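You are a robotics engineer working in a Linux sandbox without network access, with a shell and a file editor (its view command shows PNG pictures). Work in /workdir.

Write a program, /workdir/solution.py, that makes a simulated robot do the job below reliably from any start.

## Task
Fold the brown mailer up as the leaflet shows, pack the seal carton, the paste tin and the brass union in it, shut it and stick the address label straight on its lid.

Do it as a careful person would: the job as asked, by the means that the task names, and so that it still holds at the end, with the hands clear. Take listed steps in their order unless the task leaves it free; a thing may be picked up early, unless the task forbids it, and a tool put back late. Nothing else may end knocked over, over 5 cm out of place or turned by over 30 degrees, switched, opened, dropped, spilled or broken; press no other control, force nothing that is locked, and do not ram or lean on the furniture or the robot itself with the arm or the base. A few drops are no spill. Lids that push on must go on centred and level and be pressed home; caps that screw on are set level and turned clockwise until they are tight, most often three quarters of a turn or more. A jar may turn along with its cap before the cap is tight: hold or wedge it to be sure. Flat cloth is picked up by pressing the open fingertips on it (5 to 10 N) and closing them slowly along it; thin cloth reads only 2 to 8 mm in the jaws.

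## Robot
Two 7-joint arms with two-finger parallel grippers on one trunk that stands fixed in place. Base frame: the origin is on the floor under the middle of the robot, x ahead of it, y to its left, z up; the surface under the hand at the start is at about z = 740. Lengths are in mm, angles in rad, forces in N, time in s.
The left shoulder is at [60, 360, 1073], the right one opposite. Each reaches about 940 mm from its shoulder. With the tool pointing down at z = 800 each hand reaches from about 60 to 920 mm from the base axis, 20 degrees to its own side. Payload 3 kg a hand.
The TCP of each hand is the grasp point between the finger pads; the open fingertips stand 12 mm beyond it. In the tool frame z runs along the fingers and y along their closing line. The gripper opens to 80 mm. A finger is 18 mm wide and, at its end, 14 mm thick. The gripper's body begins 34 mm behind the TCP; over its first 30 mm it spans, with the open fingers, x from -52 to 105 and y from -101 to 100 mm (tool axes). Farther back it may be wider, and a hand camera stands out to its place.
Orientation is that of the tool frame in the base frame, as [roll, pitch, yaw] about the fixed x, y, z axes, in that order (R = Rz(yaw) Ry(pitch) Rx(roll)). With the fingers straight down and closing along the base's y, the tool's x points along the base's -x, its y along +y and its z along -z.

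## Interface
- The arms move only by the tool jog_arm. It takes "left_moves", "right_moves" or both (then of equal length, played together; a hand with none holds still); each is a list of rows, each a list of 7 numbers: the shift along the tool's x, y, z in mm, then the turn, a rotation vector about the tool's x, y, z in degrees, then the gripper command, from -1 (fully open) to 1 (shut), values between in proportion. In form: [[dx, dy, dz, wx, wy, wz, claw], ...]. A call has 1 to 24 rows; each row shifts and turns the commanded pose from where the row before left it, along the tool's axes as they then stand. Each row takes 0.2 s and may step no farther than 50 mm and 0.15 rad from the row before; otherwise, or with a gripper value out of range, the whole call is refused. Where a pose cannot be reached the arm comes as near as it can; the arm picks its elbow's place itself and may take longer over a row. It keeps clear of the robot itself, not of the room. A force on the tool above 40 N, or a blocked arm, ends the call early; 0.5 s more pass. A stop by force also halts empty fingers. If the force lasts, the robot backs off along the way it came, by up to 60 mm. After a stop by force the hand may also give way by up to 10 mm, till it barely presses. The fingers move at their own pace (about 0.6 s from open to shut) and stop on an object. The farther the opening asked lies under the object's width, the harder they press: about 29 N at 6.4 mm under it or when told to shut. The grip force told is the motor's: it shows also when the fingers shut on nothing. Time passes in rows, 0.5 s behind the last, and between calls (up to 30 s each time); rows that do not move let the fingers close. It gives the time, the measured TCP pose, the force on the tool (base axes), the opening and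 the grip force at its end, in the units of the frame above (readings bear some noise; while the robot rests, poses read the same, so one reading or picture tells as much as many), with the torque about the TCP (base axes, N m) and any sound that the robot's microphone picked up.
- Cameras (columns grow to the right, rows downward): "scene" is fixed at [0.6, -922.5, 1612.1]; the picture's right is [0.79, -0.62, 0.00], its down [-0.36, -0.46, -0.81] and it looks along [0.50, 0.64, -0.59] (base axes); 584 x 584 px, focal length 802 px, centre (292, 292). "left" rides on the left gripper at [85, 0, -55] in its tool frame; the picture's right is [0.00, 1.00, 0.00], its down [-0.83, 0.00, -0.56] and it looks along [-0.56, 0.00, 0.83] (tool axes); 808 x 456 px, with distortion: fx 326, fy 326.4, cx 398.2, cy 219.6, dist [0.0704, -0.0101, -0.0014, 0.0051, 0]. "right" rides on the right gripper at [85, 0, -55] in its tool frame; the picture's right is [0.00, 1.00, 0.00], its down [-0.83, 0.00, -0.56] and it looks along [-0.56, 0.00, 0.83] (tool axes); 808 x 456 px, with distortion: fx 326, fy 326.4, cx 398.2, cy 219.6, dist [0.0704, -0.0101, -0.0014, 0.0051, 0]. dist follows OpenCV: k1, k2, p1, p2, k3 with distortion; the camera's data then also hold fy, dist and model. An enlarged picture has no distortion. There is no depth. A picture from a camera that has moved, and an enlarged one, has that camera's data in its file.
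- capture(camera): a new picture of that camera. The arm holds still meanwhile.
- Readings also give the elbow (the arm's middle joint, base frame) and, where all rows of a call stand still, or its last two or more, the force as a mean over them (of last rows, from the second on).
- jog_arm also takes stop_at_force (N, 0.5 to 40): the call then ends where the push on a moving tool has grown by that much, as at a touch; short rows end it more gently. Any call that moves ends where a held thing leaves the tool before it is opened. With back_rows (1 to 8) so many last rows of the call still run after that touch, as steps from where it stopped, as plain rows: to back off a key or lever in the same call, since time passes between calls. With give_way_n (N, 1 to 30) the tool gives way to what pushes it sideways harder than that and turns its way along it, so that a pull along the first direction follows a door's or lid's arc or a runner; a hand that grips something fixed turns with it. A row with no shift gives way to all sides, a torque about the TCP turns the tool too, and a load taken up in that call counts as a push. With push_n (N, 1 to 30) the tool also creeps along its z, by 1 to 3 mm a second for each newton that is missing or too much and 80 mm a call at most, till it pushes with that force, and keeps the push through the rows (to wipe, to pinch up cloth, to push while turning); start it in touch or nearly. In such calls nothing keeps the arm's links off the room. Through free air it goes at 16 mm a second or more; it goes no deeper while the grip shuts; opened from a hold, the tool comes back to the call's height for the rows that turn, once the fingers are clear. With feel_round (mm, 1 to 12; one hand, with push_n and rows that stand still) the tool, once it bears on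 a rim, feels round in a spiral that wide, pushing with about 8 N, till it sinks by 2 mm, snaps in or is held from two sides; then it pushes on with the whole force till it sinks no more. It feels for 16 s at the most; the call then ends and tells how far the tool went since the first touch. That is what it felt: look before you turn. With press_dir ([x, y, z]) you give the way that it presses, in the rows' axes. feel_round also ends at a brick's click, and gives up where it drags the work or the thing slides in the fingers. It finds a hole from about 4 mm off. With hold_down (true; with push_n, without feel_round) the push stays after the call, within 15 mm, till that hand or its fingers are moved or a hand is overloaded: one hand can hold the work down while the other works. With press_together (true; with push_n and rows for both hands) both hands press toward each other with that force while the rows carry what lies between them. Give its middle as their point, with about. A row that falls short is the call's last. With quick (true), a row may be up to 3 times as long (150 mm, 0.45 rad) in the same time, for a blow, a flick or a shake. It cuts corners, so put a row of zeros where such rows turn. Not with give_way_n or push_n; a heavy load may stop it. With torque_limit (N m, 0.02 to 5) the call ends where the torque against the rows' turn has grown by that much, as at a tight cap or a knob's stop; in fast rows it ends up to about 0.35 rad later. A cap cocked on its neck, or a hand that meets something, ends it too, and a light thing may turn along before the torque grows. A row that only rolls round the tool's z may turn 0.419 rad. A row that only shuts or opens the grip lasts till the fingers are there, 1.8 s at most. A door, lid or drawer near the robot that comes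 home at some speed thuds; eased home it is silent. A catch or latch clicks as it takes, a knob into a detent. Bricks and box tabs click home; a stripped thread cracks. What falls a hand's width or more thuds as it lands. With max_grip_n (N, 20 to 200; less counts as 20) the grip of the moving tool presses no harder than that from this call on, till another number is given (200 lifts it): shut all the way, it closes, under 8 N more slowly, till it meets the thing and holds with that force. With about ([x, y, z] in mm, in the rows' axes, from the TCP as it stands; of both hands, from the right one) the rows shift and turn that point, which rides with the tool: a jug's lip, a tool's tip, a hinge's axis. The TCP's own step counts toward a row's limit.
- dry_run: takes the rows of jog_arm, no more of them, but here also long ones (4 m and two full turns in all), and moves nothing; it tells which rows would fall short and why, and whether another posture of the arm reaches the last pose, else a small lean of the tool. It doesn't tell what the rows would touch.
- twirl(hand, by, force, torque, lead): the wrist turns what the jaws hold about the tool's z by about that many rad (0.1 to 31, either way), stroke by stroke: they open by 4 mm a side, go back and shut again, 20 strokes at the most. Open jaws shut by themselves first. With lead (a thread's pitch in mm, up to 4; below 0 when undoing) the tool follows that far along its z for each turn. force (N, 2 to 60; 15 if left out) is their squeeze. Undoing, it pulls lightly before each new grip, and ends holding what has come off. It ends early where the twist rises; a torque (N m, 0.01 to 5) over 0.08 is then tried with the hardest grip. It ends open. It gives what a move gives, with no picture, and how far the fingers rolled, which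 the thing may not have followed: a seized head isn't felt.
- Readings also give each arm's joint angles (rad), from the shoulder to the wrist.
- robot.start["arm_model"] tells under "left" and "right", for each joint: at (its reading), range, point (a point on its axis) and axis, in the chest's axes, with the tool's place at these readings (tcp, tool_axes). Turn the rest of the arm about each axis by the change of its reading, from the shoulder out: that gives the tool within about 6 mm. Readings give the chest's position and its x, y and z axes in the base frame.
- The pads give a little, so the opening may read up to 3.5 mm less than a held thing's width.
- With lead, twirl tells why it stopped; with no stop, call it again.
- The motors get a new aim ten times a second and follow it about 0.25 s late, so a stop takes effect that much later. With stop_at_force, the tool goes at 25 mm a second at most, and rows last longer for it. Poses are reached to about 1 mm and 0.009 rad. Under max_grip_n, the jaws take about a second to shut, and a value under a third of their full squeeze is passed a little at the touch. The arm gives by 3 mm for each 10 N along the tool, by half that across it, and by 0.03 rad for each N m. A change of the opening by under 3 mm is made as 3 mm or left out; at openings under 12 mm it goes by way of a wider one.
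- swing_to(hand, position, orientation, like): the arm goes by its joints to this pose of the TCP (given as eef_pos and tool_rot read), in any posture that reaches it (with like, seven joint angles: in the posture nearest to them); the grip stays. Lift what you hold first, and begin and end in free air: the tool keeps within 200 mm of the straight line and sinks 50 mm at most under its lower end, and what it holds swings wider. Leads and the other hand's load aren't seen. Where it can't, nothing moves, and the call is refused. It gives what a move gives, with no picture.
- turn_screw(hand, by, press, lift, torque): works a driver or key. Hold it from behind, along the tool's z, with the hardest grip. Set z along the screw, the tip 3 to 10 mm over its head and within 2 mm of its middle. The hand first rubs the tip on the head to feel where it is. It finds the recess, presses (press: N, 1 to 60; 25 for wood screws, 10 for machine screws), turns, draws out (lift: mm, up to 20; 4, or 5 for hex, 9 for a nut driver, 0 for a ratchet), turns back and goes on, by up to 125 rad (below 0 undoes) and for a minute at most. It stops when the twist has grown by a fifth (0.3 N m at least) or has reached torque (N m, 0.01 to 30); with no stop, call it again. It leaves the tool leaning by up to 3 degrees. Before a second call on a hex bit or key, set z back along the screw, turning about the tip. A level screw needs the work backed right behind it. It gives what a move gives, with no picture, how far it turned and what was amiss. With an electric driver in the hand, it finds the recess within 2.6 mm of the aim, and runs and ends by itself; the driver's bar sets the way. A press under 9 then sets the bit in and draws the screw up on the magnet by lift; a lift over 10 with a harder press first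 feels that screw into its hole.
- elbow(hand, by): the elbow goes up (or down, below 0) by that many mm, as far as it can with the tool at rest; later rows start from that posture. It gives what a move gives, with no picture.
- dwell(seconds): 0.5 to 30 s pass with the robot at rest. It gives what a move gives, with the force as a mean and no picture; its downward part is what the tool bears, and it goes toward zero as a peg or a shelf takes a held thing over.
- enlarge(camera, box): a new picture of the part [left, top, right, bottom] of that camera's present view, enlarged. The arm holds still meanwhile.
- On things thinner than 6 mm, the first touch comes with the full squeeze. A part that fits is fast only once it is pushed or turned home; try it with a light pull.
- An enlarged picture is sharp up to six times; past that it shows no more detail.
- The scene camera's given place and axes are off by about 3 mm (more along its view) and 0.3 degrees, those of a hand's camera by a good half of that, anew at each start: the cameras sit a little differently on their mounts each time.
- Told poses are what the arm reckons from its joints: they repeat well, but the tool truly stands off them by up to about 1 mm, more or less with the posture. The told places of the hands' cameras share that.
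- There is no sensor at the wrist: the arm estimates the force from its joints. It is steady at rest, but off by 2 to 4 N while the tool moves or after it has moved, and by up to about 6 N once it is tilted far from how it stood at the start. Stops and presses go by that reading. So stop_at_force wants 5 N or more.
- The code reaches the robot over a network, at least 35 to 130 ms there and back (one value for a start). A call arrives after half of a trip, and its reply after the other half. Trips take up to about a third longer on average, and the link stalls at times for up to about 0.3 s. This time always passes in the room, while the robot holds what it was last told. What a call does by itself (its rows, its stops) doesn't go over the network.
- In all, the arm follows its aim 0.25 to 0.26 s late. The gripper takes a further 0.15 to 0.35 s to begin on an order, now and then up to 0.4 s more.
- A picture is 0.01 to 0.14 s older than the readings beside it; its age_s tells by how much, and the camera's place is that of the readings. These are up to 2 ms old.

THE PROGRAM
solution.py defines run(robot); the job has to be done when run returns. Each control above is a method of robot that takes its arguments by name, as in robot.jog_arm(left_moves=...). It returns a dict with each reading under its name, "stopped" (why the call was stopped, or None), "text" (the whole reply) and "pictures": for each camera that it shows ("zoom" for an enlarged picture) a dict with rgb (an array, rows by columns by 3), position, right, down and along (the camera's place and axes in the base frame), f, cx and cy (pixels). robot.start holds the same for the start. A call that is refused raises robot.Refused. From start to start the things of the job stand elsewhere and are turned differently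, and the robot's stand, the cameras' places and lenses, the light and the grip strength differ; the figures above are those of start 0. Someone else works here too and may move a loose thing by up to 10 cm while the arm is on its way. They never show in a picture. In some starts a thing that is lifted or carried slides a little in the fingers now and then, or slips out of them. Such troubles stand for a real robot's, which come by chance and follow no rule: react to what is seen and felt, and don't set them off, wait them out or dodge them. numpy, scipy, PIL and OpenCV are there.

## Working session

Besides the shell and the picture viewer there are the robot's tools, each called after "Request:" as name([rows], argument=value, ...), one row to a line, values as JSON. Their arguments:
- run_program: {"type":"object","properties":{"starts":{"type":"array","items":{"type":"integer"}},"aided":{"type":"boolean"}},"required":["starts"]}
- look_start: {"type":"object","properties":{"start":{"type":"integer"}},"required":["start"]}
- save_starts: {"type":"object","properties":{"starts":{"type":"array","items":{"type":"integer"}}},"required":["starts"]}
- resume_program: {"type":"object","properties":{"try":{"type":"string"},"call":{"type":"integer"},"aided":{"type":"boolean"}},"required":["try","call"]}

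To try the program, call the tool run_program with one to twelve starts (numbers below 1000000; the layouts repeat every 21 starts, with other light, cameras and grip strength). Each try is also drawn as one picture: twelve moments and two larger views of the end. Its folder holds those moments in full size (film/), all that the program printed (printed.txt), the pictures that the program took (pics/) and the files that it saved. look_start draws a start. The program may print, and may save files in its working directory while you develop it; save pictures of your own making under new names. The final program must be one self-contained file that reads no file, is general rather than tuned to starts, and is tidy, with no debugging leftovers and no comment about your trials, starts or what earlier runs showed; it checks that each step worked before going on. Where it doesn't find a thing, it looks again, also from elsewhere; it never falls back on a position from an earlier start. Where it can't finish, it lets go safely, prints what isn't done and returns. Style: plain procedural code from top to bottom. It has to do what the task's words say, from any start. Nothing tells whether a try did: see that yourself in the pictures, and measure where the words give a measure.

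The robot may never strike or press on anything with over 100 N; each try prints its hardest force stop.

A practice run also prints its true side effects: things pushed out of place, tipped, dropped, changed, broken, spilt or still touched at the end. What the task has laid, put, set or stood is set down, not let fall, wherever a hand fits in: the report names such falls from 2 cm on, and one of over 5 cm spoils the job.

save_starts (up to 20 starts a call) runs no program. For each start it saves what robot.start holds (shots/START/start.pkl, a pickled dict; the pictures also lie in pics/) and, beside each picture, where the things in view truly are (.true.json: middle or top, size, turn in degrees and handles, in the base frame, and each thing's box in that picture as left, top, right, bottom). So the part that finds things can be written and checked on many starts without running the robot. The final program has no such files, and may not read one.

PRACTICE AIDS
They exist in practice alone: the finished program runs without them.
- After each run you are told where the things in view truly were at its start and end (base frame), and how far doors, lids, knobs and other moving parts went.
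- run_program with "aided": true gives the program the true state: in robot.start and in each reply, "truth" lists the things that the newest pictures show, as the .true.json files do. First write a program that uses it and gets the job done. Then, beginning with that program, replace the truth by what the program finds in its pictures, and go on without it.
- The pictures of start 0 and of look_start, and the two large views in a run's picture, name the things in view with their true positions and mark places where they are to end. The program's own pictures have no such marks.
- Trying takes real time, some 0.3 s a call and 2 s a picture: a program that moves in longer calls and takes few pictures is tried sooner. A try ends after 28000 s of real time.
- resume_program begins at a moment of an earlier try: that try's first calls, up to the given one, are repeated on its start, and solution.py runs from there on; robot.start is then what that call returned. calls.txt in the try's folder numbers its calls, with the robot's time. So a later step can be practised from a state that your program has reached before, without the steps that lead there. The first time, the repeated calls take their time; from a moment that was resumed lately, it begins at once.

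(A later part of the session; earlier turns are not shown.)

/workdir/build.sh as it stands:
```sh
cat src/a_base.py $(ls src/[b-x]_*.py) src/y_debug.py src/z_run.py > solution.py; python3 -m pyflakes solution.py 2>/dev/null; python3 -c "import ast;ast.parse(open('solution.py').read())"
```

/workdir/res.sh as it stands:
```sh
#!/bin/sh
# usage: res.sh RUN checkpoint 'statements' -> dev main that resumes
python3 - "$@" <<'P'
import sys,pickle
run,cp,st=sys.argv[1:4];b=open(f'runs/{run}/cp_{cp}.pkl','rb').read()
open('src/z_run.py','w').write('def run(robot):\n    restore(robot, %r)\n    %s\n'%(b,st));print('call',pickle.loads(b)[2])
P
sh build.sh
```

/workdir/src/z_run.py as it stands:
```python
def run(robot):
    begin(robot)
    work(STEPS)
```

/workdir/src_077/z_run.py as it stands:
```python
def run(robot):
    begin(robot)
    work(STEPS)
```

Request:
run_program(starts=[0,7,12,13,17], aided=true)

```text
start 0: the program ran to its end; ended at 1084 s after 683 calls; force stops 0; side effects: none; picture: runs/080_start0/film.png
truly, at the start (base frame, mm): brown mailer middle [615.0, 38.0, 741.0], turned 151.0 degrees; seal carton middle [514.0, 244.0, 748.0], turned -179.0 degrees; brown mailer inside top [613.0, 34.0, 743.0], turned 151.0 degrees; paste tin middle [788.0, 240.0, 748.0], turned -9.0 degrees; brass union middle [579.0, 282.0, 748.0], turned -79.0 degrees; address label middle [790.0, -362.0, 815.0], turned -81.0 degrees; brown mailer left lid wing middle [625.0, -156.0, 741.0], turned to 0.0 degrees (shut 90.0, open 0.0); brown mailer tuck flap middle [498.0, -173.0, 741.0], turned to -0.0 degrees (shut 90.0, open 0.0); brown mailer lid middle [535.0, -105.0, 741.0], turned to -0.0 degrees (shut 90.0, open 0.0); brown mailer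 left back ear middle [674.0, -88.0, 741.0], turned to 0.0 degrees (shut 90.0, open 0.0); brown mailer back wall middle [574.0, -34.0, 741.0], turned to -0.0 degrees (shut 90.0, open 0.0); brown mailer left outer wall middle [722.0, -22.0, 741.0], turned to -0.0 degrees (shut 90.0, open 0.0); brown mailer left wall top middle [750.0, -37.0, 741.0], turned to 0.0 degrees (shut 90.0, open 0.0); brown mailer right lid wing middle [445.0, -55.0, 741.0], turned to 0.0 degrees (shut 90.0, open 0.0); brown mailer left inner wall middle [778.0, -53.0, 741.0], turned to 0.0 degrees (shut 90.0, open 0.0); label feeder middle [835.0, -355.0, 777.0], turned -81.0 degrees
truly, at the end (base frame, mm): brown mailer middle [571.0, 152.0, 741.0], turned -90.0 degrees; seal carton middle [568.0, 187.0, 751.0], turned 178.0 degrees; brown mailer inside top [575.0, 152.0, 743.0], turned -90.0 degrees; paste tin middle [581.0, 122.0, 752.0], turned -11.0 degrees; brass union middle [545.0, 139.0, 751.0], turned -91.0 degrees; address label middle [790.0, -362.0, 815.0], turned -81.0 degrees; brown mailer right lid wing middle [627.0, 49.0, 852.0], turned to 0.0 degrees (shut 90.0, open 0.0); brown mailer left wall top middle [570.0, 243.0, 800.0], turned to 90.2 degrees (shut 90.0, open 0.0); brown mailer right wall top middle [571.0, 62.0, 800.0], turned to 87.2 degrees (shut 90.0, open 0.0); brown mailer left lid wing middle [606.0, 232.0, 853.0], turned to 96.1 degrees (shut 90.0, open 0.0); brown mailer left outer wall middle [570.0, 246.0, 771.0], turned to 89.5 degrees (shut 90.0, open 0.0); brown mailer right outer wall middle [571.0, 59.0, 771.0], turned to 89.6 degrees (shut 90.0, open 0.0); brown mailer left inner wall middle [570.0, 239.0, 771.0], turned to 89.0 degrees (shut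 90.0, open 0.0); brown mailer right front ear middle [541.0, 62.0, 769.0], turned to 89.5 degrees (shut 90.0, open 0.0); brown mailer right inner wall middle [571.0, 66.0, 771.0], turned to 92.9 degrees (shut 90.0, open 0.0); brown mailer right back ear middle [601.0, 62.0, 769.0], turned to 89.5 degrees (shut 90.0, open 0.0)
truly, parts that move: brown mailer left lid wing turns from 90 (shut) to 0 (open) degrees: 0 at the start, 0 to 164 on the way, 96.1 at the end; brown mailer tuck flap turns from 90 (shut) to 0 (open) degrees: -0 at the start, -0 to 3.2 on the way, 0.8 at the end; brown mailer lid turns from 90 (shut) to 0 (open) degrees: -0 at the start, -1.5 to 10.4 on the way, -1.5 at the end; brown mailer left back ear turns from 90 (shut) to 0 (open) degrees: 0 at the start, -23.1 to 159.9 on the way, 89.5 at the end; brown mailer back wall turns from 90 (shut) to 0 (open) degrees: -0 at the start, -0 to 146.1 on the way, 89.3 at the end; brown mailer left outer wall turns from 90 (shut) to 0 (open) degrees: -0 at the start, -0 to 90.5 on the way, 89.5 at the end; brown mailer left wall top turns from 90 (shut) to 0 (open) degrees: 0 at the start, 0 to 98.6 on the way, 90.2 at the end; brown mailer right lid wing turns from 90 (shut) to 0 (open) degrees: 0 at the start, 0 to 0 on the way, 0 at the end
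Stopped at tucking in the lid: it did not stay folded: left wing. Not done: tucking in the lid, pressing the lid home, sticking on the label, smoothing the label.

start 7: the program ran to its end; ended at 1244 s after 775 calls; force stops 0; side effects: none; picture: runs/080_start7/film.png
truly, at the start (base frame, mm): brown mailer middle [628.0, 177.0, 741.0], turned -85.0 degrees; seal carton middle [867.0, 460.0, 748.0], turned -19.0 degrees; brown mailer inside top [632.0, 177.0, 743.0], turned -85.0 degrees; paste tin middle [779.0, 384.0, 748.0], turned -100.0 degrees; brass union middle [673.0, 457.0, 748.0], turned -19.0 degrees; address label middle [736.0, -248.0, 815.0], turned -106.0 degrees; brown mailer right front ear middle [556.0, 58.0, 741.0], turned to -0.0 degrees (shut 90.0, open 0.0); brown mailer right inner wall middle [643.0, -9.0, 741.0], turned to 0.0 degrees (shut 90.0, open 0.0); brown mailer right wall top middle [641.0, 23.0, 741.0], turned to 0.0 degrees (shut 90.0, open 0.0); brown mailer right outer wall middle [638.0, 55.0, 741.0], turned to -0.0 degrees (shut 90.0, open 0.0); brown mailer front wall middle [546.0, 171.0, 741.0], turned to 0.0 degrees (shut 90.0, open 0.0); brown mailer right back ear middle [718.0, 70.0, 741.0], turned to 0.0 degrees (shut 90.0, open 0.0); brown mailer back wall middle [711.0, 183.0, 741.0], turned to -0.0 degrees (shut 90.0, open 0.0); brown mailer left front ear middle [539.0, 284.0, 741.0], turned to -0.0 degrees (shut 90.0, open 0.0); brown mailer right lid wing middle [800.0, 87.0, 741.0], turned to 0.0 degrees (shut 90.0, open 0.0); label feeder middle [780.0, -261.0, 777.0], turned -106.0 degrees
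truly, at the end (base frame, mm): address label middle [557.0, 157.0, 799.0], turned -85.0 degrees; brown mailer right wall top middle [568.0, 68.0, 800.0], turned to 88.7 degrees (shut 90.0, open 0.0); brown mailer left wall top middle [550.0, 247.0, 800.0], turned to 89.1 degrees (shut 90.0, open 0.0); brown mailer right outer wall middle [569.0, 64.0, 771.0], turned to 89.5 degrees (shut 90.0, open 0.0); brown mailer right lid wing middle [568.0, 79.0, 776.0], turned to 97.8 degrees (shut 90.0, open 0.0); brown mailer left outer wall middle [550.0, 250.0, 771.0], turned to 89.5 degrees (shut 90.0, open 0.0); brown mailer right inner wall middle [568.0, 71.0, 771.0], turned to 90.5 degrees (shut 90.0, open 0.0); brown mailer left lid wing middle [552.0, 237.0, 776.0], turned to 96.0 degrees (shut 90.0, open 0.0); brown mailer left inner wall middle [550.0, 243.0, 771.0], turned to 90.2 degrees (shut 90.0, open 0.0); brown mailer lid middle [560.0, 157.0, 797.0], turned to 91.5 degrees (shut 90.0, open 0.0); brown mailer back wall middle [612.0, 163.0, 771.0], turned to 91.0 degrees (shut 90.0, open 0.0); brown mailer front wall middle [505.0, 152.0, 770.0], turned to 89.4 degrees (shut 90.0, open 0.0); brown mailer tuck flap middle [509.0, 152.0, 769.0], turned to 88.0 degrees (shut 90.0, open 0.0); label feeder middle [780.0, -261.0, 777.0], turned -106.0 degrees
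truly, parts that move: brown mailer right front ear turns from 90 (shut) to 0 (open) degrees: -0 at the start, -0 to 161.6 on the way, 89.5 at the end; brown mailer right inner wall turns from 90 (shut) to 0 (open) degrees: 0 at the start, -0.4 to 109.8 on the way, 90.5 at the end; brown mailer right wall top turns from 90 (shut) to 0 (open) degrees: 0 at the start, -0.3 to 98.8 on the way, 88.7 at the end; brown mailer right outer wall turns from 90 (shut) to 0 (open) degrees: -0 at the start, -0.8 to 90.5 on the way, 89.5 at the end; brown mailer front wall turns from 90 (shut) to 0 (open) degrees: 0 at the start, 0 to 117.4 on the way, 89.4 at the end; brown mailer right back ear turns from 90 (shut) to 0 (open) degrees: 0 at the start, -27.1 to 159.8 on the way, 89.5 at the end; brown mailer back wall turns from 90 (shut) to 0 (open) degrees: -0 at the start, -0 to 147.4 on the way, 91 at the end; brown mailer left front ear turns from 90 (shut) to 0 (open) degrees: -0 at the start, -0 to 161.8 on the way, 89.5 at the end
The mailer is folded, packed, shut and labelled.

start 12: the program ran to its end; ended at 1899 s after 1178 calls; force stops 4, the hardest at 42 N; side effects: none; picture: runs/080_start12/film.png
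truly, at the start (base frame, mm): brown mailer middle [631.0, -132.0, 741.0], turned 96.0 degrees; seal carton middle [495.0, 158.0, 748.0], turned 77.0 degrees; brown mailer inside top [627.0, -133.0, 743.0], turned 96.0 degrees; paste tin middle [661.0, 274.0, 748.0], turned -25.0 degrees; brass union middle [754.0, 260.0, 748.0], turned -170.0 degrees; address label middle [735.0, -439.0, 815.0], turned -68.0 degrees; brown mailer right inner wall middle [612.0, 53.0, 741.0], turned to 0.0 degrees (shut 90.0, open 0.0); brown mailer left lid wing middle [479.0, -252.0, 741.0], turned to 0.0 degrees (shut 90.0, open 0.0); brown mailer left back ear middle [562.0, -253.0, 741.0], turned to 0.0 degrees (shut 90.0, open 0.0); brown mailer lid middle [469.0, -149.0, 741.0], turned to -0.0 degrees (shut 90.0, open 0.0); brown mailer back wall middle [549.0, -141.0, 741.0], turned to -0.0 degrees (shut 90.0, open 0.0); brown mailer right wall top middle [615.0, 22.0, 741.0], turned to 0.0 degrees (shut 90.0, open 0.0); brown mailer left outer wall middle [644.0, -254.0, 741.0], turned to -0.0 degrees (shut 90.0, open 0.0); brown mailer left wall top middle [647.0, -286.0, 741.0], turned to 0.0 degrees (shut 90.0, open 0.0); brown mailer tuck flap middle [392.0, -157.0, 741.0], turned to -0.0 degrees (shut 90.0, open 0.0); brown mailer right outer wall middle [619.0, -10.0, 741.0], turned to -0.0 degrees (shut 90.0, open 0.0)
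truly, at the end (base frame, mm): address label middle [578.0, 161.0, 801.0], turned -82.0 degrees; brown mailer right lid wing middle [594.0, 63.0, 809.0], turned to -26.4 degrees (shut 90.0, open 0.0); brown mailer right wall top middle [591.0, 73.0, 799.0], turned to 94.9 degrees (shut 90.0, open 0.0); brown mailer left wall top middle [563.0, 251.0, 800.0], turned to 78.4 degrees (shut 90.0, open 0.0); brown mailer right outer wall middle [592.0, 70.0, 771.0], turned to 89.5 degrees (shut 90.0, open 0.0); brown mailer left lid wing middle [566.0, 242.0, 778.0], turned to 94.5 degrees (shut 90.0, open 0.0); brown mailer left outer wall middle [563.0, 255.0, 771.0], turned to 89.6 degrees (shut 90.0, open 0.0); brown mailer left inner wall middle [564.0, 248.0, 772.0], turned to 100.8 degrees (shut 90.0, open 0.0); brown mailer lid middle [579.0, 163.0, 800.0], turned to 90.1 degrees (shut 90.0, open 0.0); brown mailer back wall middle [630.0, 171.0, 771.0], turned to 89.9 degrees (shut 90.0, open 0.0); brown mailer tuck flap middle [528.0, 155.0, 774.0], turned to 89.4 degrees (shut 90.0, open 0.0); brown mailer front wall middle [524.0, 154.0, 770.0], turned to 89.4 degrees (shut 90.0, open 0.0)
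truly, parts that move: brown mailer right inner wall turns from 90 (shut) to 0 (open) degrees: 0 at the start, 0 to 109.2 on the way, 84.3 at the end; brown mailer left lid wing turns from 90 (shut) to 0 (open) degrees: 0 at the start, 0 to 171.1 on the way, 94.5 at the end; brown mailer left back ear turns from 90 (shut) to 0 (open) degrees: 0 at the start, -22.2 to 160.4 on the way, 89.5 at the end; brown mailer lid turns from 90 (shut) to 0 (open) degrees: -0 at the start, -0.4 to 90.4 on the way, 90.1 at the end; brown mailer back wall turns from 90 (shut) to 0 (open) degrees: -0 at the start, -0 to 145.7 on the way, 89.9 at the end; brown mailer right wall top turns from 90 (shut) to 0 (open) degrees: 0 at the start, -0.2 to 98.7 on the way, 94.9 at the end; brown mailer left outer wall turns from 90 (shut) to 0 (open) degrees: -0 at the start, -0 to 90.5 on the way, 89.6 at the end; brown mailer left wall top turns from 90 (shut) to 0 (open) degrees: 0 at the start, 0 to 99.2 on the way, 78.4 at the end
The mailer is folded, packed, shut and labelled.

start 13: the program ran to its end; ended at 923 s after 581 calls; force stops 0; side effects: none; picture: runs/080_start13/film.png
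truly, at the start (base frame, mm): brown mailer middle [652.0, 29.0, 741.0], turned 91.0 degrees; seal carton middle [810.0, 275.0, 748.0], turned -60.0 degrees; brown mailer inside top [648.0, 29.0, 743.0], turned 91.0 degrees; paste tin middle [509.0, 318.0, 748.0], turned 117.0 degrees; brass union middle [890.0, 224.0, 748.0], turned -159.0 degrees; address label middle [566.0, -267.0, 815.0], turned -85.0 degrees; label feeder middle [612.0, -263.0, 777.0], turned -85.0 degrees; brown mailer left inner wall middle [655.0, -158.0, 741.0], turned to 0.0 degrees (shut 90.0, open 0.0); brown mailer left wall top middle [654.0, -126.0, 741.0], turned to 0.0 degrees (shut 90.0, open 0.0); brown mailer left outer wall middle [654.0, -94.0, 741.0], turned to -0.0 degrees (shut 90.0, open 0.0); brown mailer left back ear middle [573.0, -86.0, 741.0], turned to 0.0 degrees (shut 90.0, open 0.0); brown mailer right inner wall middle [649.0, 215.0, 741.0], turned to 0.0 degrees (shut 90.0, open 0.0); brown mailer left front ear middle [735.0, -83.0, 741.0], turned to -0.0 degrees (shut 90.0, open 0.0); brown mailer left lid wing middle [490.0, -77.0, 741.0], turned to 0.0 degrees (shut 90.0, open 0.0); brown mailer right wall top middle [649.0, 184.0, 741.0], turned to 0.0 degrees (shut 90.0, open 0.0); brown mailer right back ear middle [569.0, 141.0, 741.0], turned to 0.0 degrees (shut 90.0, open 0.0)
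truly, at the end (base frame, mm): brown mailer middle [574.0, 207.0, 741.0], turned -94.0 degrees; seal carton middle [831.0, 365.0, 748.0], turned -60.0 degrees; brown mailer inside top [578.0, 206.0, 743.0], turned -94.0 degrees; paste tin middle [725.0, 484.0, 749.0], turned 116.0 degrees; brass union middle [830.0, 484.0, 748.0], turned -159.0 degrees; brown mailer right inner wall middle [564.0, 44.0, 804.0], turned to 1.4 degrees (shut 90.0, open 0.0); brown mailer left inner wall middle [586.0, 393.0, 742.0], turned to 0.0 degrees (shut 90.0, open 0.0); brown mailer right wall top middle [566.0, 67.0, 782.0], turned to 1.3 degrees (shut 90.0, open 0.0); brown mailer left wall top middle [584.0, 361.0, 742.0], turned to -0.0 degrees (shut 90.0, open 0.0); label feeder middle [612.0, -263.0, 777.0], turned -85.0 degrees; brown mailer right lid wing middle [647.0, 99.0, 849.0], turned to 0.0 degrees (shut 90.0, open 0.0); brown mailer left lid wing middle [660.0, 305.0, 849.0], turned to 0.5 degrees (shut 90.0, open 0.0); brown mailer left outer wall middle [582.0, 329.0, 742.0], turned to 0.0 degrees (shut 90.0, open 0.0); brown mailer right outer wall middle [567.0, 92.0, 761.0], turned to 41.0 degrees (shut 90.0, open 0.0); brown mailer left front ear middle [537.0, 297.0, 776.0], turned to 94.2 degrees (shut 90.0, open 0.0); brown mailer left back ear middle [617.0, 292.0, 774.0], turned to 94.4 degrees (shut 90.0, open 0.0)
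truly, parts that move: brown mailer left inner wall turns from 90 (shut) to 0 (open) degrees: 0 at the start, 0 to 0 on the way, 0 at the end; brown mailer left wall top turns from 90 (shut) to 0 (open) degrees: 0 at the start, 0 to 0 on the way, -0 at the end; brown mailer left outer wall turns from 90 (shut) to 0 (open) degrees: -0 at the start, -0 to 2.6 on the way, 0 at the end; brown mailer left back ear turns from 90 (shut) to 0 (open) degrees: 0 at the start, -24.2 to 161.6 on the way, 94.4 at the end; brown mailer right inner wall turns from 90 (shut) to 0 (open) degrees: 0 at the start, -1 to 5.8 on the way, 1.4 at the end; brown mailer left front ear turns from 90 (shut) to 0 (open) degrees: -0 at the start, -0 to 159.7 on the way, 94.2 at the end; brown mailer left lid wing turns from 90 (shut) to 0 (open) degrees: 0 at the start, 0 to 0.5 on the way, 0.5 at the end; brown mailer right wall top turns from 90 (shut) to 0 (open) degrees: 0 at the start, -1.4 to 6.6 on the way, 1.3 at the end
Stopped at locking the side walls: it did not stay folded: right outer, right top, right inner. Not done: locking the side walls, packing the goods, tucking in the lid, pressing the lid home, sticking on the label, smoothing the label.

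start 17: the program ran to its end; ended at 1297 s after 840 calls; force stops 0; side effects: none; picture: runs/080_start17/film.png
truly, at the start (base frame, mm): brown mailer middle [591.0, 129.0, 741.0], turned -108.0 degrees; seal carton middle [753.0, 340.0, 748.0], turned 112.0 degrees; brown mailer inside top [595.0, 128.0, 743.0], turned -108.0 degrees; paste tin middle [834.0, 309.0, 748.0], turned -58.0 degrees; brass union middle [673.0, 473.0, 748.0], turned 173.0 degrees; address label middle [809.0, -101.0, 815.0], turned -84.0 degrees; brown mailer right inner wall middle [533.0, -48.0, 741.0], turned to 0.0 degrees (shut 90.0, open 0.0); brown mailer right wall top middle [543.0, -18.0, 741.0], turned to 0.0 degrees (shut 90.0, open 0.0); brown mailer right front ear middle [479.0, 46.0, 741.0], turned to -0.0 degrees (shut 90.0, open 0.0); brown mailer right outer wall middle [553.0, 13.0, 741.0], turned to -0.0 degrees (shut 90.0, open 0.0); brown mailer right back ear middle [633.0, -4.0, 741.0], turned to 0.0 degrees (shut 90.0, open 0.0); brown mailer front wall middle [513.0, 154.0, 741.0], turned to 0.0 degrees (shut 90.0, open 0.0); brown mailer left front ear middle [549.0, 262.0, 741.0], turned to -0.0 degrees (shut 90.0, open 0.0); brown mailer right lid wing middle [715.0, -20.0, 741.0], turned to 0.0 degrees (shut 90.0, open 0.0); brown mailer back wall middle [669.0, 104.0, 741.0], turned to -0.0 degrees (shut 90.0, open 0.0); brown mailer left inner wall middle [648.0, 307.0, 741.0], turned to 0.0 degrees (shut 90.0, open 0.0)
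truly, at the end (base frame, mm): address label middle [568.0, 162.0, 799.0], turned -89.0 degrees; brown mailer left wall top middle [567.0, 252.0, 800.0], turned to 86.4 degrees (shut 90.0, open 0.0); brown mailer right wall top middle [572.0, 72.0, 800.0], turned to 86.8 degrees (shut 90.0, open 0.0); brown mailer left outer wall middle [567.0, 256.0, 771.0], turned to 89.6 degrees (shut 90.0, open 0.0); brown mailer right outer wall middle [572.0, 69.0, 771.0], turned to 89.5 degrees (shut 90.0, open 0.0); brown mailer left lid wing middle [569.0, 241.0, 776.0], turned to 97.3 degrees (shut 90.0, open 0.0); brown mailer left inner wall middle [568.0, 249.0, 771.0], turned to 93.7 degrees (shut 90.0, open 0.0); brown mailer right lid wing middle [573.0, 83.0, 776.0], turned to 97.6 degrees (shut 90.0, open 0.0); brown mailer right inner wall middle [572.0, 76.0, 771.0], turned to 92.5 degrees (shut 90.0, open 0.0); brown mailer lid middle [570.0, 162.0, 797.0], turned to 91.5 degrees (shut 90.0, open 0.0); brown mailer back wall middle [623.0, 163.0, 771.0], turned to 91.0 degrees (shut 90.0, open 0.0); brown mailer tuck flap middle [519.0, 161.0, 769.0], turned to 88.0 degrees (shut 90.0, open 0.0); brown mailer front wall middle [516.0, 161.0, 770.0], turned to 89.4 degrees (shut 90.0, open 0.0); label feeder middle [855.0, -96.0, 777.0], turned -84.0 degrees
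truly, parts that move: brown mailer right inner wall turns from 90 (shut) to 0 (open) degrees: 0 at the start, 0 to 111 on the way, 92.5 at the end; brown mailer right wall top turns from 90 (shut) to 0 (open) degrees: 0 at the start, -0.2 to 98.1 on the way, 86.8 at the end; brown mailer right front ear turns from 90 (shut) to 0 (open) degrees: -0 at the start, -0 to 160.1 on the way, 89.5 at the end; brown mailer right outer wall turns from 90 (shut) to 0 (open) degrees: -0 at the start, -1.1 to 90.6 on the way, 89.5 at the end; brown mailer right back ear turns from 90 (shut) to 0 (open) degrees: 0 at the start, -23.9 to 161.4 on the way, 89.5 at the end; brown mailer front wall turns from 90 (shut) to 0 (open) degrees: 0 at the start, 0 to 117.5 on the way, 89.4 at the end; brown mailer left front ear turns from 90 (shut) to 0 (open) degrees: -0 at the start, -0 to 162.4 on the way, 89.5 at the end; brown mailer right lid wing turns from 90 (shut) to 0 (open) degrees: 0 at the start, 0 to 166.2 on the way, 97.6 at the end
The mailer is folded, packed, shut and labelled.
```

```bash
cd /workdir; cp -r src src_080; for s in 0 12 13; do echo "=== $s"; cut -c1-260 runs/080_start$s/log.txt | grep -v "^  bite" | tail -n +8; done
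```

```text
=== 0
  grip t=72 paste tin 49 48.0
== park_goods: call 68 t=79 v12
  blank t=91 [614.  39. 151.] err [-0.8  1.1 -0.1] 0.96
  blank t=122 [571. 184. 151.] err [ 0.8  0.2 -0.6] 0.97
  blank t=176 [489. 149. 249.] err [ 0.7  1.4 -0.6] 0.97
  blank t=201 [503. 163. 249.] err [0.2 0.8 0.2] 0.97
  blank t=239 [493. 151. 269.] err [ 0.1  1.7 -0.7] 0.96
  mailer t=308 [494. 149. -90.] err [-0.1  0.9 -0.4] 0.97 bottom=1/999 f=68/67 b=25/23 lid=-3/1
== front: call 218 t=310 v24
  mailer t=369 [486. 151. -88.] err [0.1 0.1 0. ] 0.96 bottom=-1/999 f=68/66 b=83/86 lid=5/1
== back: call 251 t=371 v26
== fold_walls: call 252 t=372 v26
  mailer t=404 [563. 150. -90.] err [ 1.2  0.8 -0.4] 0.95 bottom=0/999 f=68/67 b=80/82 lid=5/1
  mailer t=501 [565. 150. -90.] err [1.6 0.9 0.3] 0.95 LfE=93/93 LbE=95/94 f=68/67 b=75/72 lid=-3/0
== ears-1: call 328 t=503 v30
  mailer t=597 [566. 152. -90.] err [ 0.1  1.  -0.2] 0.96 RfE=97/93 RbE=94/93 f=69/67 b=75/75 lid=0/-0
== ears1: call 376 t=599 v32
== fold_in_ears: call 377 t=600 v32
  !! right t=664 stopped in row 3 (right hand): the held thing left the tool; the commanded pose is now the err [-0.2  1.1  0.3] [] [ 1.   0.8 -0.3  1.7  0.4  0.7  0.5]
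  !! right t=667 stopped in row 4 (right hand): the held thing left the tool; the commanded pose is now the err [ 0.2 -1.4  0.5] [] [ 1.1  0.8 -0.4  1.7  0.3  0.8  0.6]
    heard: click, click
  mailer t=706 [569. 154. -90.] err [1.4 0.8 0.3] 0.94 Router=91/90 Rtop=92/87 Rinner=90/93 f=90/90 b=90/88 lid=-0/1
== side1: call 447 t=708 v34
    heard: click, click
  mailer t=799 [570. 153. -90.] err [-0.1  0.  -0.5] 0.94 Louter=89/90 Ltop=90/90 Linner=90/89 f=92/90 b=90/89 lid=1/1
== side-1: call 509 t=801 v36
== close_sides: call 510 t=802 v36
  grip t=819 brass union 46 45.5
  mailer t=836 [571. 152. -90.] err [ 1.  -1.5 -0.9] 0.99 lid=0/1
  brass union t=836 [544. 133.  92.] err [ 1.6 -5.9  1.2] 0.58
  packed t=836 {'brass union': 18} {'brass union': -27}
  grip t=851 paste tin 49 47.8
  mailer t=868 [571. 151. -90.] err [ 0.8 -1.7 -1. ] 0.99 lid=0/1
  paste tin t=868 [582. 118. -25.] err [ 2.9 -5.7 -0. ] 0.75
  brass union t=868 [542. 133.  88.] err [-0.1 -5.6 -2.8] 0.56
  packed t=868 {'paste tin': 33, 'brass union': 18} {'paste tin': 11, 'brass union': -29}
  grip t=884 seal carton 40 38.8
  mailer t=900 [571. 151. -90.] err [ 0.9 -1.9 -0.7] 0.98 lid=-0/1
  paste tin t=900 [582. 118.  14.] err [ 3.5 -6.3  0. ] 0.73
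  brass union t=900 [542. 133.  88.] err [ 0.4 -6.4 -2.8] 0.58
  packed t=900 {'paste tin': 33, 'seal carton': -36, 'brass union': 18} {'paste tin': 11, 'seal carton': -4, 'brass union': -29}
== pack: call 579 t=906 v42
  mailer t=964 [571. 151. -90.] err [0.1 0.9 0.2] 0.95 Lwing=77/94 lid=-2/-2 tuck flap=-0/1
  mailer t=1018 [571. 152. -90.] err [ 0.4 -0.1  0.2] 0.95 Lwing=79/96 lid=-2/-1 tuck flap=-1/1
  mailer t=1076 [571. 152. -90.] err [-0.1  0.5  0.3] 0.95 Lwing=79/96 lid=-2/-2 tuck flap=-0/1
Stopped at tucking in the lid: it did not stay folded: left wing. Not done: tucking in the lid, pressing the lid home, sticking on the label, smoothing the label.
=== 12
  blank t=84 [ 633. -132.   96.] err [ 1.7  0.4 -0.1] 0.97
  blank t=119 [617.  -6.  96.] err [0.8 1.5 0.5] 0.97
  !! right t=134 stopped in row 6 (right hand): the force on the tool passed its limit at 40 N (the reading err [  31.8 -164.    -3.6] [] [ 0.8  0.7 -0.1  2.  -0.3  0.3  0.9]
  blank t=155 [616.  12.  96.] err [ 1.1  0.7 -0.5] 0.97
  blank t=188 [593. 142.  98.] err [1.2 1.4 0.2] 0.97
  blank t=237 [546. 160. 163.] err [0.6 0.4 0.7] 0.97
  blank t=265 [561. 193. 162.] err [ 0.5 -0.2  0.5] 0.97
  blank t=316 [489. 150. 249.] err [ 1.5  0.  -0. ] 0.98
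  blank t=341 [504. 166. 249.] err [ 1.  -0.1 -0.3] 0.98
  blank t=383 [494. 152. 269.] err [ 1.3 -0.   0.5] 0.97
  mailer t=450 [495. 151. -90.] err [ 1.2 -0.5 -0.2] 0.98 bottom=1/999 f=68/67 b=22/24 lid=2/1
== front: call 305 t=452 v29
  mailer t=515 [489. 152. -88.] err [ 1.   0.5 -0.3] 0.96 bottom=-2/999 f=68/67 b=83/86 lid=4/1
== back: call 338 t=517 v31
== fold_walls: call 339 t=518 v31
  !! right t=529 stopped in row 2 (right hand): the force on the tool passed its limit at 40 N (the reading err [0.4 0.2 1. ] [] [ 0.9  0.6 -0.   2.  -0.4  0.4 -0.3]
  mailer t=549 [482. 153. -88.] err [1.4 0.5 0.2] 0.95 bottom=2/999 f=68/66 b=83/81 lid=1/1
  mailer t=583 [563. 151. -90.] err [1.7 0.5 0.2] 0.95 bottom=0/999 f=68/67 b=80/80 lid=1/0
  mailer t=684 [565. 150. -89.] err [ 1.5  0.  -0.4] 0.96 LfE=99/94 LbE=94/94 f=69/67 b=75/75 lid=1/0
== ears-1: call 443 t=687 v37
  mailer t=782 [566. 151. -90.] err [1.3 0.  0.2] 0.95 RfE=101/95 RbE=96/95 f=70/67 b=74/73 lid=-0/0
== ears1: call 491 t=785 v39
== fold_in_ears: call 492 t=785 v39
    heard: click, click
  mailer t=898 [569. 153. -89.] err [ 1.8 -0.2  0.5] 0.95 Router=91/90 Rtop=90/89 Rinner=90/90 f=90/90 b=90/88 lid=0/1
== side1: call 560 t=900 v41
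  mailer t=998 [571. 155. -89.] err [ 1.9  1.1 -0. ] 0.95 Louter=53/52 Ltop=71/51 Linner=90/60 f=90/90 b=90/88 lid=0/1
    heard: click, click
  mailer t=1075 [572. 153. -89.] err [ 0.8  0.3 -0. ] 0.94 Louter=91/90 Ltop=90/86 Linner=89/94 f=92/90 b=90/89 lid=1/1
== side-1: call 673 t=1078 v45
== close_sides: call 674 t=1079 v45
  grip t=1094 brass union 46 45.6
  mailer t=1112 [572. 153. -89.] err [0.8 0.1 0. ] 0.99 lid=0/1
  packed t=1112 {'brass union': 19} {'brass union': -28}
  grip t=1130 paste tin 49 48.0
  mailer t=1146 [571. 153. -89.] err [0.3 0.3 0. ] 0.98 lid=0/1
  brass union t=1146 [542. 133.  86.] err [-1.1 -3.7 -5.4] 0.69
  packed t=1146 {'brass union': 19, 'paste tin': 33} {'brass union': -30, 'paste tin': 9}
  grip t=1162 seal carton 40 38.7
  mailer t=1181 [572. 153. -89.] err [ 0.6 -0.1  0.1] 0.96 lid=0/1
  packed t=1181 {'seal carton': -35, 'brass union': 20, 'paste tin': 34} {'seal carton': -6, 'brass union': -29, 'paste tin': 9}
== pack: call 743 t=1188 v51
  mailer t=1247 [573. 154. -89.] err [ 0.6 -0.1 -0. ] 0.95 Lwing=54/58 lid=9/9 tuck flap=-0/0
  mailer t=1304 [573. 155. -89.] err [ 1.  -0.3 -0.1] 0.96 Lwing=78/101 lid=6/7 tuck flap=0/0
  mailer t=1361 [573. 154. -89.] err [ 0.6  0.3 -0.5] 0.95 Lwing=96/102 lid=5/7 tuck flap=4/0
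== wing-1: call 840 t=1363 v57
  mailer t=1422 [573. 154. -89.] err [0.4 0.8 0.6] 0.94 Rwing=43/1 lid=13/13 tuck flap=3/0
  !! right t=1447 stopped in row 8 (right hand): the force on the tool passed its limit at 40 N (the reading err [  3.1 -24.   10.2] [] [ 0.4  0.6  0.2  2.   0.9  0.2 -0.2]
  mailer t=1474 [596. 162. -87.] err [ 1.5  0.  -0.8] 0.96 Rwing=40/44 lid=13/14 tuck flap=1/1
  mailer t=1507 [565. 175. -88.] err [ 0.9  0.1 -0.3] 0.95 bottom=-0/999 f=91/90 b=90/89 lid=10/11
  mailer t=1538 [567. 160. -87.] err [ 1.  -0.  -0.5] 0.95 bottom=-0/999 f=91/90 b=90/89 lid=10/11
  mailer t=1598 [580. 160. -85.] err [ 1.3 -0.3  0.1] 0.96 Rwing=93/63 lid=18/19 tuck flap=1/-0
== wing1: call 990 t=1600 v67
  !! right t=1623 stopped in row 22 (right hand): the force on the tool passed its limit at 42 N (the readin err [-7.2  3.  12.1] [] [ 2.   1.6 -1.4  1.9 -1.4  0.3  1.5]
  mailer t=1652 [584. 159. -83.] err [ 0.8  0.6 -0.2] 0.95 lid=19/18 tuck flap=39/41
== tuck: call 1019 t=1654 v69
  mailer t=1707 [576. 158. -81.] err [ 0.9 -1.   0.1] 0.97 lid=82/81 tuck flap=95/98
== tucked: call 1054 t=1709 v71
== shut_mailer: call 1055 t=1710 v71
  lid height t=1732 60.68
  mailer t=1741 [577. 160. -81.] err [ 0.8 -0.8 -0.1] 0.97 lid=90/89 tuck flap=90/91
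== press_lid: call 1074 t=1743 v73
  label t=1749 [ 735. -440.   22.] err [ 0.1 -0.6 -0.1] 0.94
  mailer t=1769 [577. 160. -81.] err [ 1.3 -1.   0.1] 0.97 lid=90/89
== peeled: call 1092 t=1770 v75
  lie t=1788 [ 0.5 24.3  0.2] 0.89 [-0.3  2.4 23. ] -1.08
  mailer t=1836 [576. 160. -81.] err [ 0.8 -0.7 -0.2] 0.97 lid=90/89
  on lid t=1836 [ 0.8  0.1 -0.7] 0.92 [ 1.2 -1.  61. ] -1.0
== stick_label: call 1129 t=1838 v78
  mailer t=1897 [578. 162. -81.] err [ 1.5  0.2 -0.2] 0.97 lid=90/90
  on lid t=1897 [ 0.7  0.6 -0.5] 0.91 [ 1.1 -0.7 61. ] -1.0
== smooth_label: call 1177 t=1899 v80
The mailer is folded, packed, shut and labelled.
=== 13
  grip t=78 seal carton 60 57.2
== park_goods: call 68 t=86 v11
  blank t=99 [652.  28.  91.] err [ 0.3 -0.6 -0.2] 0.96
  blank t=133 [603. 169.  92.] err [-0.1 -0.3  0. ] 0.97
  blank t=160 [591. 203.  93.] err [-0.  -0.9 -0.1] 0.96
  blank t=208 [542. 221. 155.] err [-0.3 -0.5  0.5] 0.97
  blank t=234 [570. 240. 154.] err [-0.3 -0.7  0.5] 0.97
  blank t=287 [491. 198. 246.] err [ 0.6  0.1 -0.2] 0.97
  blank t=312 [509. 217. 245.] err [ 1. -0.  0.] 0.97
  blank t=354 [497. 204. 269.] err [ 0.8  0.  -0. ] 0.96
  mailer t=423 [498. 203. -91.] err [ 0.4 -0.3 -0.4] 0.97 bottom=1/999 f=68/67 b=26/24 lid=-1/1
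== front: call 287 t=425 v29
  mailer t=485 [489. 205. -89.] err [0.4 0.5 0.2] 0.95 bottom=-0/999 f=68/67 b=86/86 lid=2/2
== back: call 320 t=487 v31
== fold_walls: call 321 t=488 v31
  mailer t=521 [562. 198. -90.] err [ 1.6 -1.5 -0.1] 0.95 bottom=1/999 f=68/67 b=85/82 lid=-1/1
  mailer t=616 [564. 198. -90.] err [ 1.7 -0.5  0.2] 0.95 LfE=99/94 LbE=95/95 f=68/67 b=75/73 lid=0/0
== ears-1: call 395 t=618 v35
  mailer t=714 [566. 199. -90.] err [ 0.4 -0.2 -0.2] 0.95 RfE=100/95 RbE=94/94 f=70/67 b=76/75 lid=1/0
== ears1: call 443 t=716 v37
== fold_in_ears: call 444 t=717 v37
  !! right t=756  err [-11.7 -10.2  60. ] ['an: row 9 (row 9: the arm is stretched; short by 15.0 mm and 0.0 rad)'] [ 0.6  1.1 -0.2  0.5  0.1  1.5  0.6]
  mailer t=780 [568. 200. -91.] err [ 0.1 -1.6 -0.4] 0.95 Router=40/37 Rtop=-4/1 Rinner=1/1 f=70/67 b=76/75 lid=1/0
  !! right t=823  err [-11.2 -10.5  59.1] ['an: row 9 (row 9: the arm is stretched; short by 15.0 mm and 0.0 rad)'] [ 0.6  1.1 -0.1  0.5  0.1  1.5  0.6]
  mailer t=848 [571. 203. -92.] err [ 0.5 -0.9 -0.4] 0.96 Router=38/39 Rtop=1/1 Rinner=5/1 f=70/67 b=75/76 lid=4/0
  !! right t=889  err [-12.1  -9.7  59.1] ['an: row 9 (row 9: the arm is stretched; short by 16.0 mm and 0.0 rad)'] [ 0.6  1.1 -0.2  0.5  0.1  1.5  0.6]
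  mailer t=913 [574. 205. -94.] err [ 0.3 -1.6  0.3] 0.96 Router=40/41 Rtop=1/1 Rinner=5/1 f=70/67 b=75/76 lid=5/-0
Stopped at locking the side walls: it did not stay folded: right outer, right top, right inner. Not done: locking the side walls, packing the goods, tucking in the lid, pressing the lid home, sticking on the label, smoothing the label.
```

```bash
cd /workdir; cat src/g_shut.py; cat tmp/v11.py; cat tmp/off.py
```

```text
# ---------------------------------------------------------------- shutting

LID_CREASE = np.array([55.5, 59.8])     # y and z, with the back wall standing
LID, TUCK = 103.4, 51.3                 # their lengths
LID_TOP = 60.0                          # the height of the shut lid


def take_side_wall(s):
    grip = tips((s * 90, -24, 34), tool((0, -1), (0, -22)), 40)
    aside(-s)
    aside(s, grip[1], 40)
    move(s, (at(s * 200, -60, 110),), drawn_back(grip, 55))
    move(s, grip, step=12)
    bite(s, 5, 15)
    move(s, (grip[0] - 2 * Z,), step=1.5)


def leave_side_wall(s):
    jaws(s, 40)
    back_off(s, 55)
    move(s, (at(s * 200, -60, 110),))
    aside(s)


def fold_wing(s):
    def pushing(angle):
        x, off = around(82, 38, angle)
        give = np.interp(angle, [0, 60, 90, 150], [0, -4, 0, 6])
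        R = tool((0, -1), (s * 25, np.interp(angle, [100, 150], [0, -15])))
        return tips((s * x, LID_CREASE[0] - off + give, LID_CREASE[1] + 50), R, OPEN, (-s, 0), THICK / 2)

    fetch_mailer()
    take_side_wall(-s)
    aside(s, pushing(0)[1], OPEN)
    move(s, (pushing(-25)[0] + s * 50 * S.axes[:, 0],), pushing(-25))
    move(s, *[pushing(a) for a in range(-10, 81, 10)], step=8)
    report("wing 80")
    move(s, *[pushing(a) for a in range(90, 161, 10)], step=8)
    wait(8)
    report("wing")
    move(s, *[pushing(a) for a in range(150, 59, -15)], step=10)
    aside(s)
    leave_side_wall(-s)
    report("wing rest")


def backstop(s, off=0.0, x=60):
    """A fingertip behind the back wall, which keeps the mailer from sliding away."""
    return tips((s * x, HALF + 9 + off, 48), tool((0, -1), (s * 28, 25)), 60, (-s, 0), THICK / 2)


def set_backstop(s):
    aside(s, backstop(s)[1], 60)
    move(s, (backstop(s, 25)[0] + S.axes @ [s * 90, 0, 20],), backstop(s, 15))
    move(s, backstop(s), step=5)


def leave_backstop(s):
    move(s, backstop(s, 15), (backstop(s, 25)[0] + S.axes @ [s * 90, 0, 20],))
    aside(s)


def on_tuck(lid, tuck, along, off=1.5):
    """The y and z of a point of the tuck flap, or off its outer face, with the lid and the flap at these angles."""
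    return LID_CREASE + LID * unit(90 + lid) + along * unit(90 + lid + tuck) + off * unit(lid + tuck)


def fold_tuck():
    """Take the tuck flap by its faces and roll it forward."""
    lid = max(S.folds["lid"], 0)
    crease, present = (28, *on_tuck(lid, 0, 0, 0)), lid + S.folds["tuck"]

    def held(angle, gap=0.0):
        return swung((at(*crease) + 36 * Z, tool((1, 0), (3, 0)), gap), crease, X, angle)

    aside(1, tool((1, 0)), 60)
    set_backstop(-1)
    move(1, (at(200, 45, 260),), drawn_back(held(0, 60), 60), drawn_back(held(present, 60), 45))
    move(1, held(present, 60), step=12)
    bite(1, *CARD)
    with suppress(Stopped):
        move(1, *[held(a) for a in np.arange(present, lid + 88, 4)])
    wait(6)
    report("tuck")
    move(1, *[held(lid + a) for a in range(72, 47, -8)])
    jaws(1, 30)
    back_off(1, 45)
    move(1, (S.aim[1][0] + 50 * Z,), (at(200, 25, 250), tool((1, 0))))
    leave_backstop(-1)
    report("tuck rest")


def guiding(lid, tuck, off=1.5, back=None):
    """The pose in which the near fingertip, on the tuck flap, holds the lid and the flap at these angles."""
    y, z = on_tuck(lid, tuck, 25, off)
    z += THICK * max(0, np.tan(np.radians(90 - min(lid + tuck, 90))))
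    lean = np.interp(lid + tuck, [90, 160], [32, 12]), back or np.interp(lid + tuck, [110, 170], [0, -27])
    return tips((-37, y, z + 3), tool((1, 0), lean), 44, (0, -1))


def tuck_in():
    """Lead the tuck flap in behind the front wall with the near finger, till the far one takes over the lid. A
    millimetre changes the flap's angle by degrees, so what the arm gives under the load is made up for."""
    def on_lid(y, z):
        return tips((-37, y, z), tool((1, 0), (12, -17)), 62, (0, 1))

    fetch_mailer()
    present = np.array([S.folds["lid"], S.folds["tuck"]])
    way = np.maximum(present, [(12, 0), (25, 53), (36, 62), (43, 75), (47, 90), (49, 103), (51, 113), (56, 117),
                               (63, 116), (69, 111), (73, 107)])
    above = guiding(*present, 15)
    travel(1, (at(200, 25, 250), *above[1:]))
    set_backstop(-1)
    move(1, (above[0] + S.axes @ [40, 0, 30],), above)
    move(1, guiding(*present), *[guiding(*angles) for angles in way[:3]], step=4)
    move(-1, backstop(-1, 4, 55), backstop(-1, 0, 47), step=6)
    report("36")
    for point, R, _ in [guiding(*angles) for angles in way[3:]] + [guiding(*way[-1], back=-17)]:
        give = np.clip(S.aim[1][0] - measured(1)[0], -4, 4)
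        move(1, (point + give, R), step=4)
        report("step")
    move(1, on_lid(-6, 76), step=3)
    report("taken over")
    with suppress(Stopped):
        move(1, on_lid(-8, 67), step=4, stop_at_force=12)
    report("down")
    wait(5)
    back_off(1, 60)
    report("free")
    leave_backstop(-1)


def press_lid():
    """Press the lid home at its front edge. From above it looks shut well before it is, so its height is felt."""
    for newtons in (12, 18, 24):
        above, low = [tips((0, -38, z), tool((1, 0), (12, 0)), NARROW) for z in (115, 68)]
        aside(-1)
        travel(1, (above[0] + 40 * Z, *above[1:]))
        move(1, above)
        with suppress(Stopped):
            move(1, low, step=5, stop_at_force=newtons)
        report("lid low")
        press(1, newtons)
        wait(10)
        point, R = measured(1)
        report("lid pressed")
        back_off(1, 60)
        log("lid height", point[2] + TIP * R[2, 2] - S.table)
        if point[2] + TIP * R[2, 2] < S.table + LID_TOP + 4:
            inspect(dict(lid=90, tuck=90))
            if S.folds["lid"] > 82:
                return
    raise Failed("the lid did not go home")
from off import *
g=code();S=g['S'];globals().update({k:v for k,v in g.items() if not k.startswith('__')});g['log']=print
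run=sys.argv[1];V=[pkl_view(g,f'/workdir/runs/{run}/v{int(j):03d}.pkl',True) for j in sys.argv[2:]]
sheet([x for v in V for x in (outline(g,v,placed(mailer(S.folds),*S.origin[:2],heading(S.axes[:,0]))),feat(v,('card','yellow','blue')))],2,540)
"offline vision helper: feeds saved pictures to look()"
import sys,glob,json,pickle,cv2,numpy as np
from scipy.spatial.transform import Rotation as Rot
sys.path.insert(0,'/workdir/tmp')
np.set_printoptions(precision=1,suppress=True,linewidth=200)
def code():
    g={};exec(''.join(open(f).read() for f in sorted(glob.glob('/workdir/src/[a-x]_*.py'))),g)
    g['move']=lambda *a,**k:None; g['log']=lambda *a:None; return g
class Rb:
    def __init__(s,d): s.d=d
    def capture(s,camera): return s.d
def pkl_view(g,f,state=False):
    s,d=pickle.load(open(f,'rb'));P=d['pictures'][g['HAND'][s]];P['rgb']=cv2.imdecode(P['rgb'],1);g['S'].robot=Rb(d)
    if state: vars(g['S']).update(d['S'])
    v=g['look'](s);v.rgb=und(d['pictures'][g['HAND'][s]],v);v.truth=d['all'];v.fresh={t['name']:t for t in d.get('truth',[])};v.reply=d;v.s=s;return v
def und(P,v):
    K=np.array([[v.focal[0],0,v.centre[0]],[0,v.focal[1],v.centre[1]],[0,0,1]]);return cv2.undistort(np.ascontiguousarray(P['rgb']),K,np.array(P['dist']))
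def feat(v,keys): 
    return np.dstack([((v.rated[k]+1)*127).astype(np.uint8) for k in keys])
def sheet(ims,cols,w,out='/workdir/tmp/a.png'):
    ims=[cv2.resize(i,(w,int(i.shape[0]*w/i.shape[1])),interpolation=cv2.INTER_AREA) for i in ims];ims+=[0*ims[0]]*(-len(ims)%cols)
    cv2.imwrite(out,np.vstack([np.hstack(ims[k:k+cols]) for k in range(0,len(ims),cols)])[:,:,::-1])
def outline(g,v,pieces,im=None,col=(255,0,0)):
    im=v.rgb.copy() if im is None else im
    c,_=cv2.findContours(g['cover'](v,pieces),cv2.RETR_LIST,cv2.CHAIN_APPROX_NONE);cv2.drawContours(im,c,-1,col,1);return im
RUNS=sorted(glob.glob('/workdir/runs/055_*'))
```

```bash
cd /workdir/tmp; python3 v11.py 080_start0 43 44; cp a.png b.png; cd ..; ./res.sh 080_start12 pack 'D.loud=True; D.quiet=False; D.k=100
    s=-1
    def pushing(angle):
        x, off = around(82, 38, angle)
        give = np.interp(angle, [0, 60, 90, 150], [0, -4, 0, 6])
        R = tool((0, -1), (s * 25, np.interp(angle, [100, 150], [0, -15])))
        return tips((s * x, LID_CREASE[0] - off + give, LID_CREASE[1] + 50), R, OPEN, (-s, 0), THICK / 2)
    report("start")
    take_side_wall(-s)
    report("held")
    aside(s, pushing(0)[1], OPEN)
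    report("aside")
    move(s, (pushing(-25)[0] + s * 50 * S.axes[:, 0],), pushing(-25))
    report("-25")
    for a in range(0,161,20):
        move(s, pushing(a-10), pushing(a), step=8); report(str(a))
    wait(8)
    for a in (130,100,60):
        move(s, pushing(a+15), pushing(a), step=10); report(str(a))
    aside(s); report("aside")'
```

```text
call 743
```

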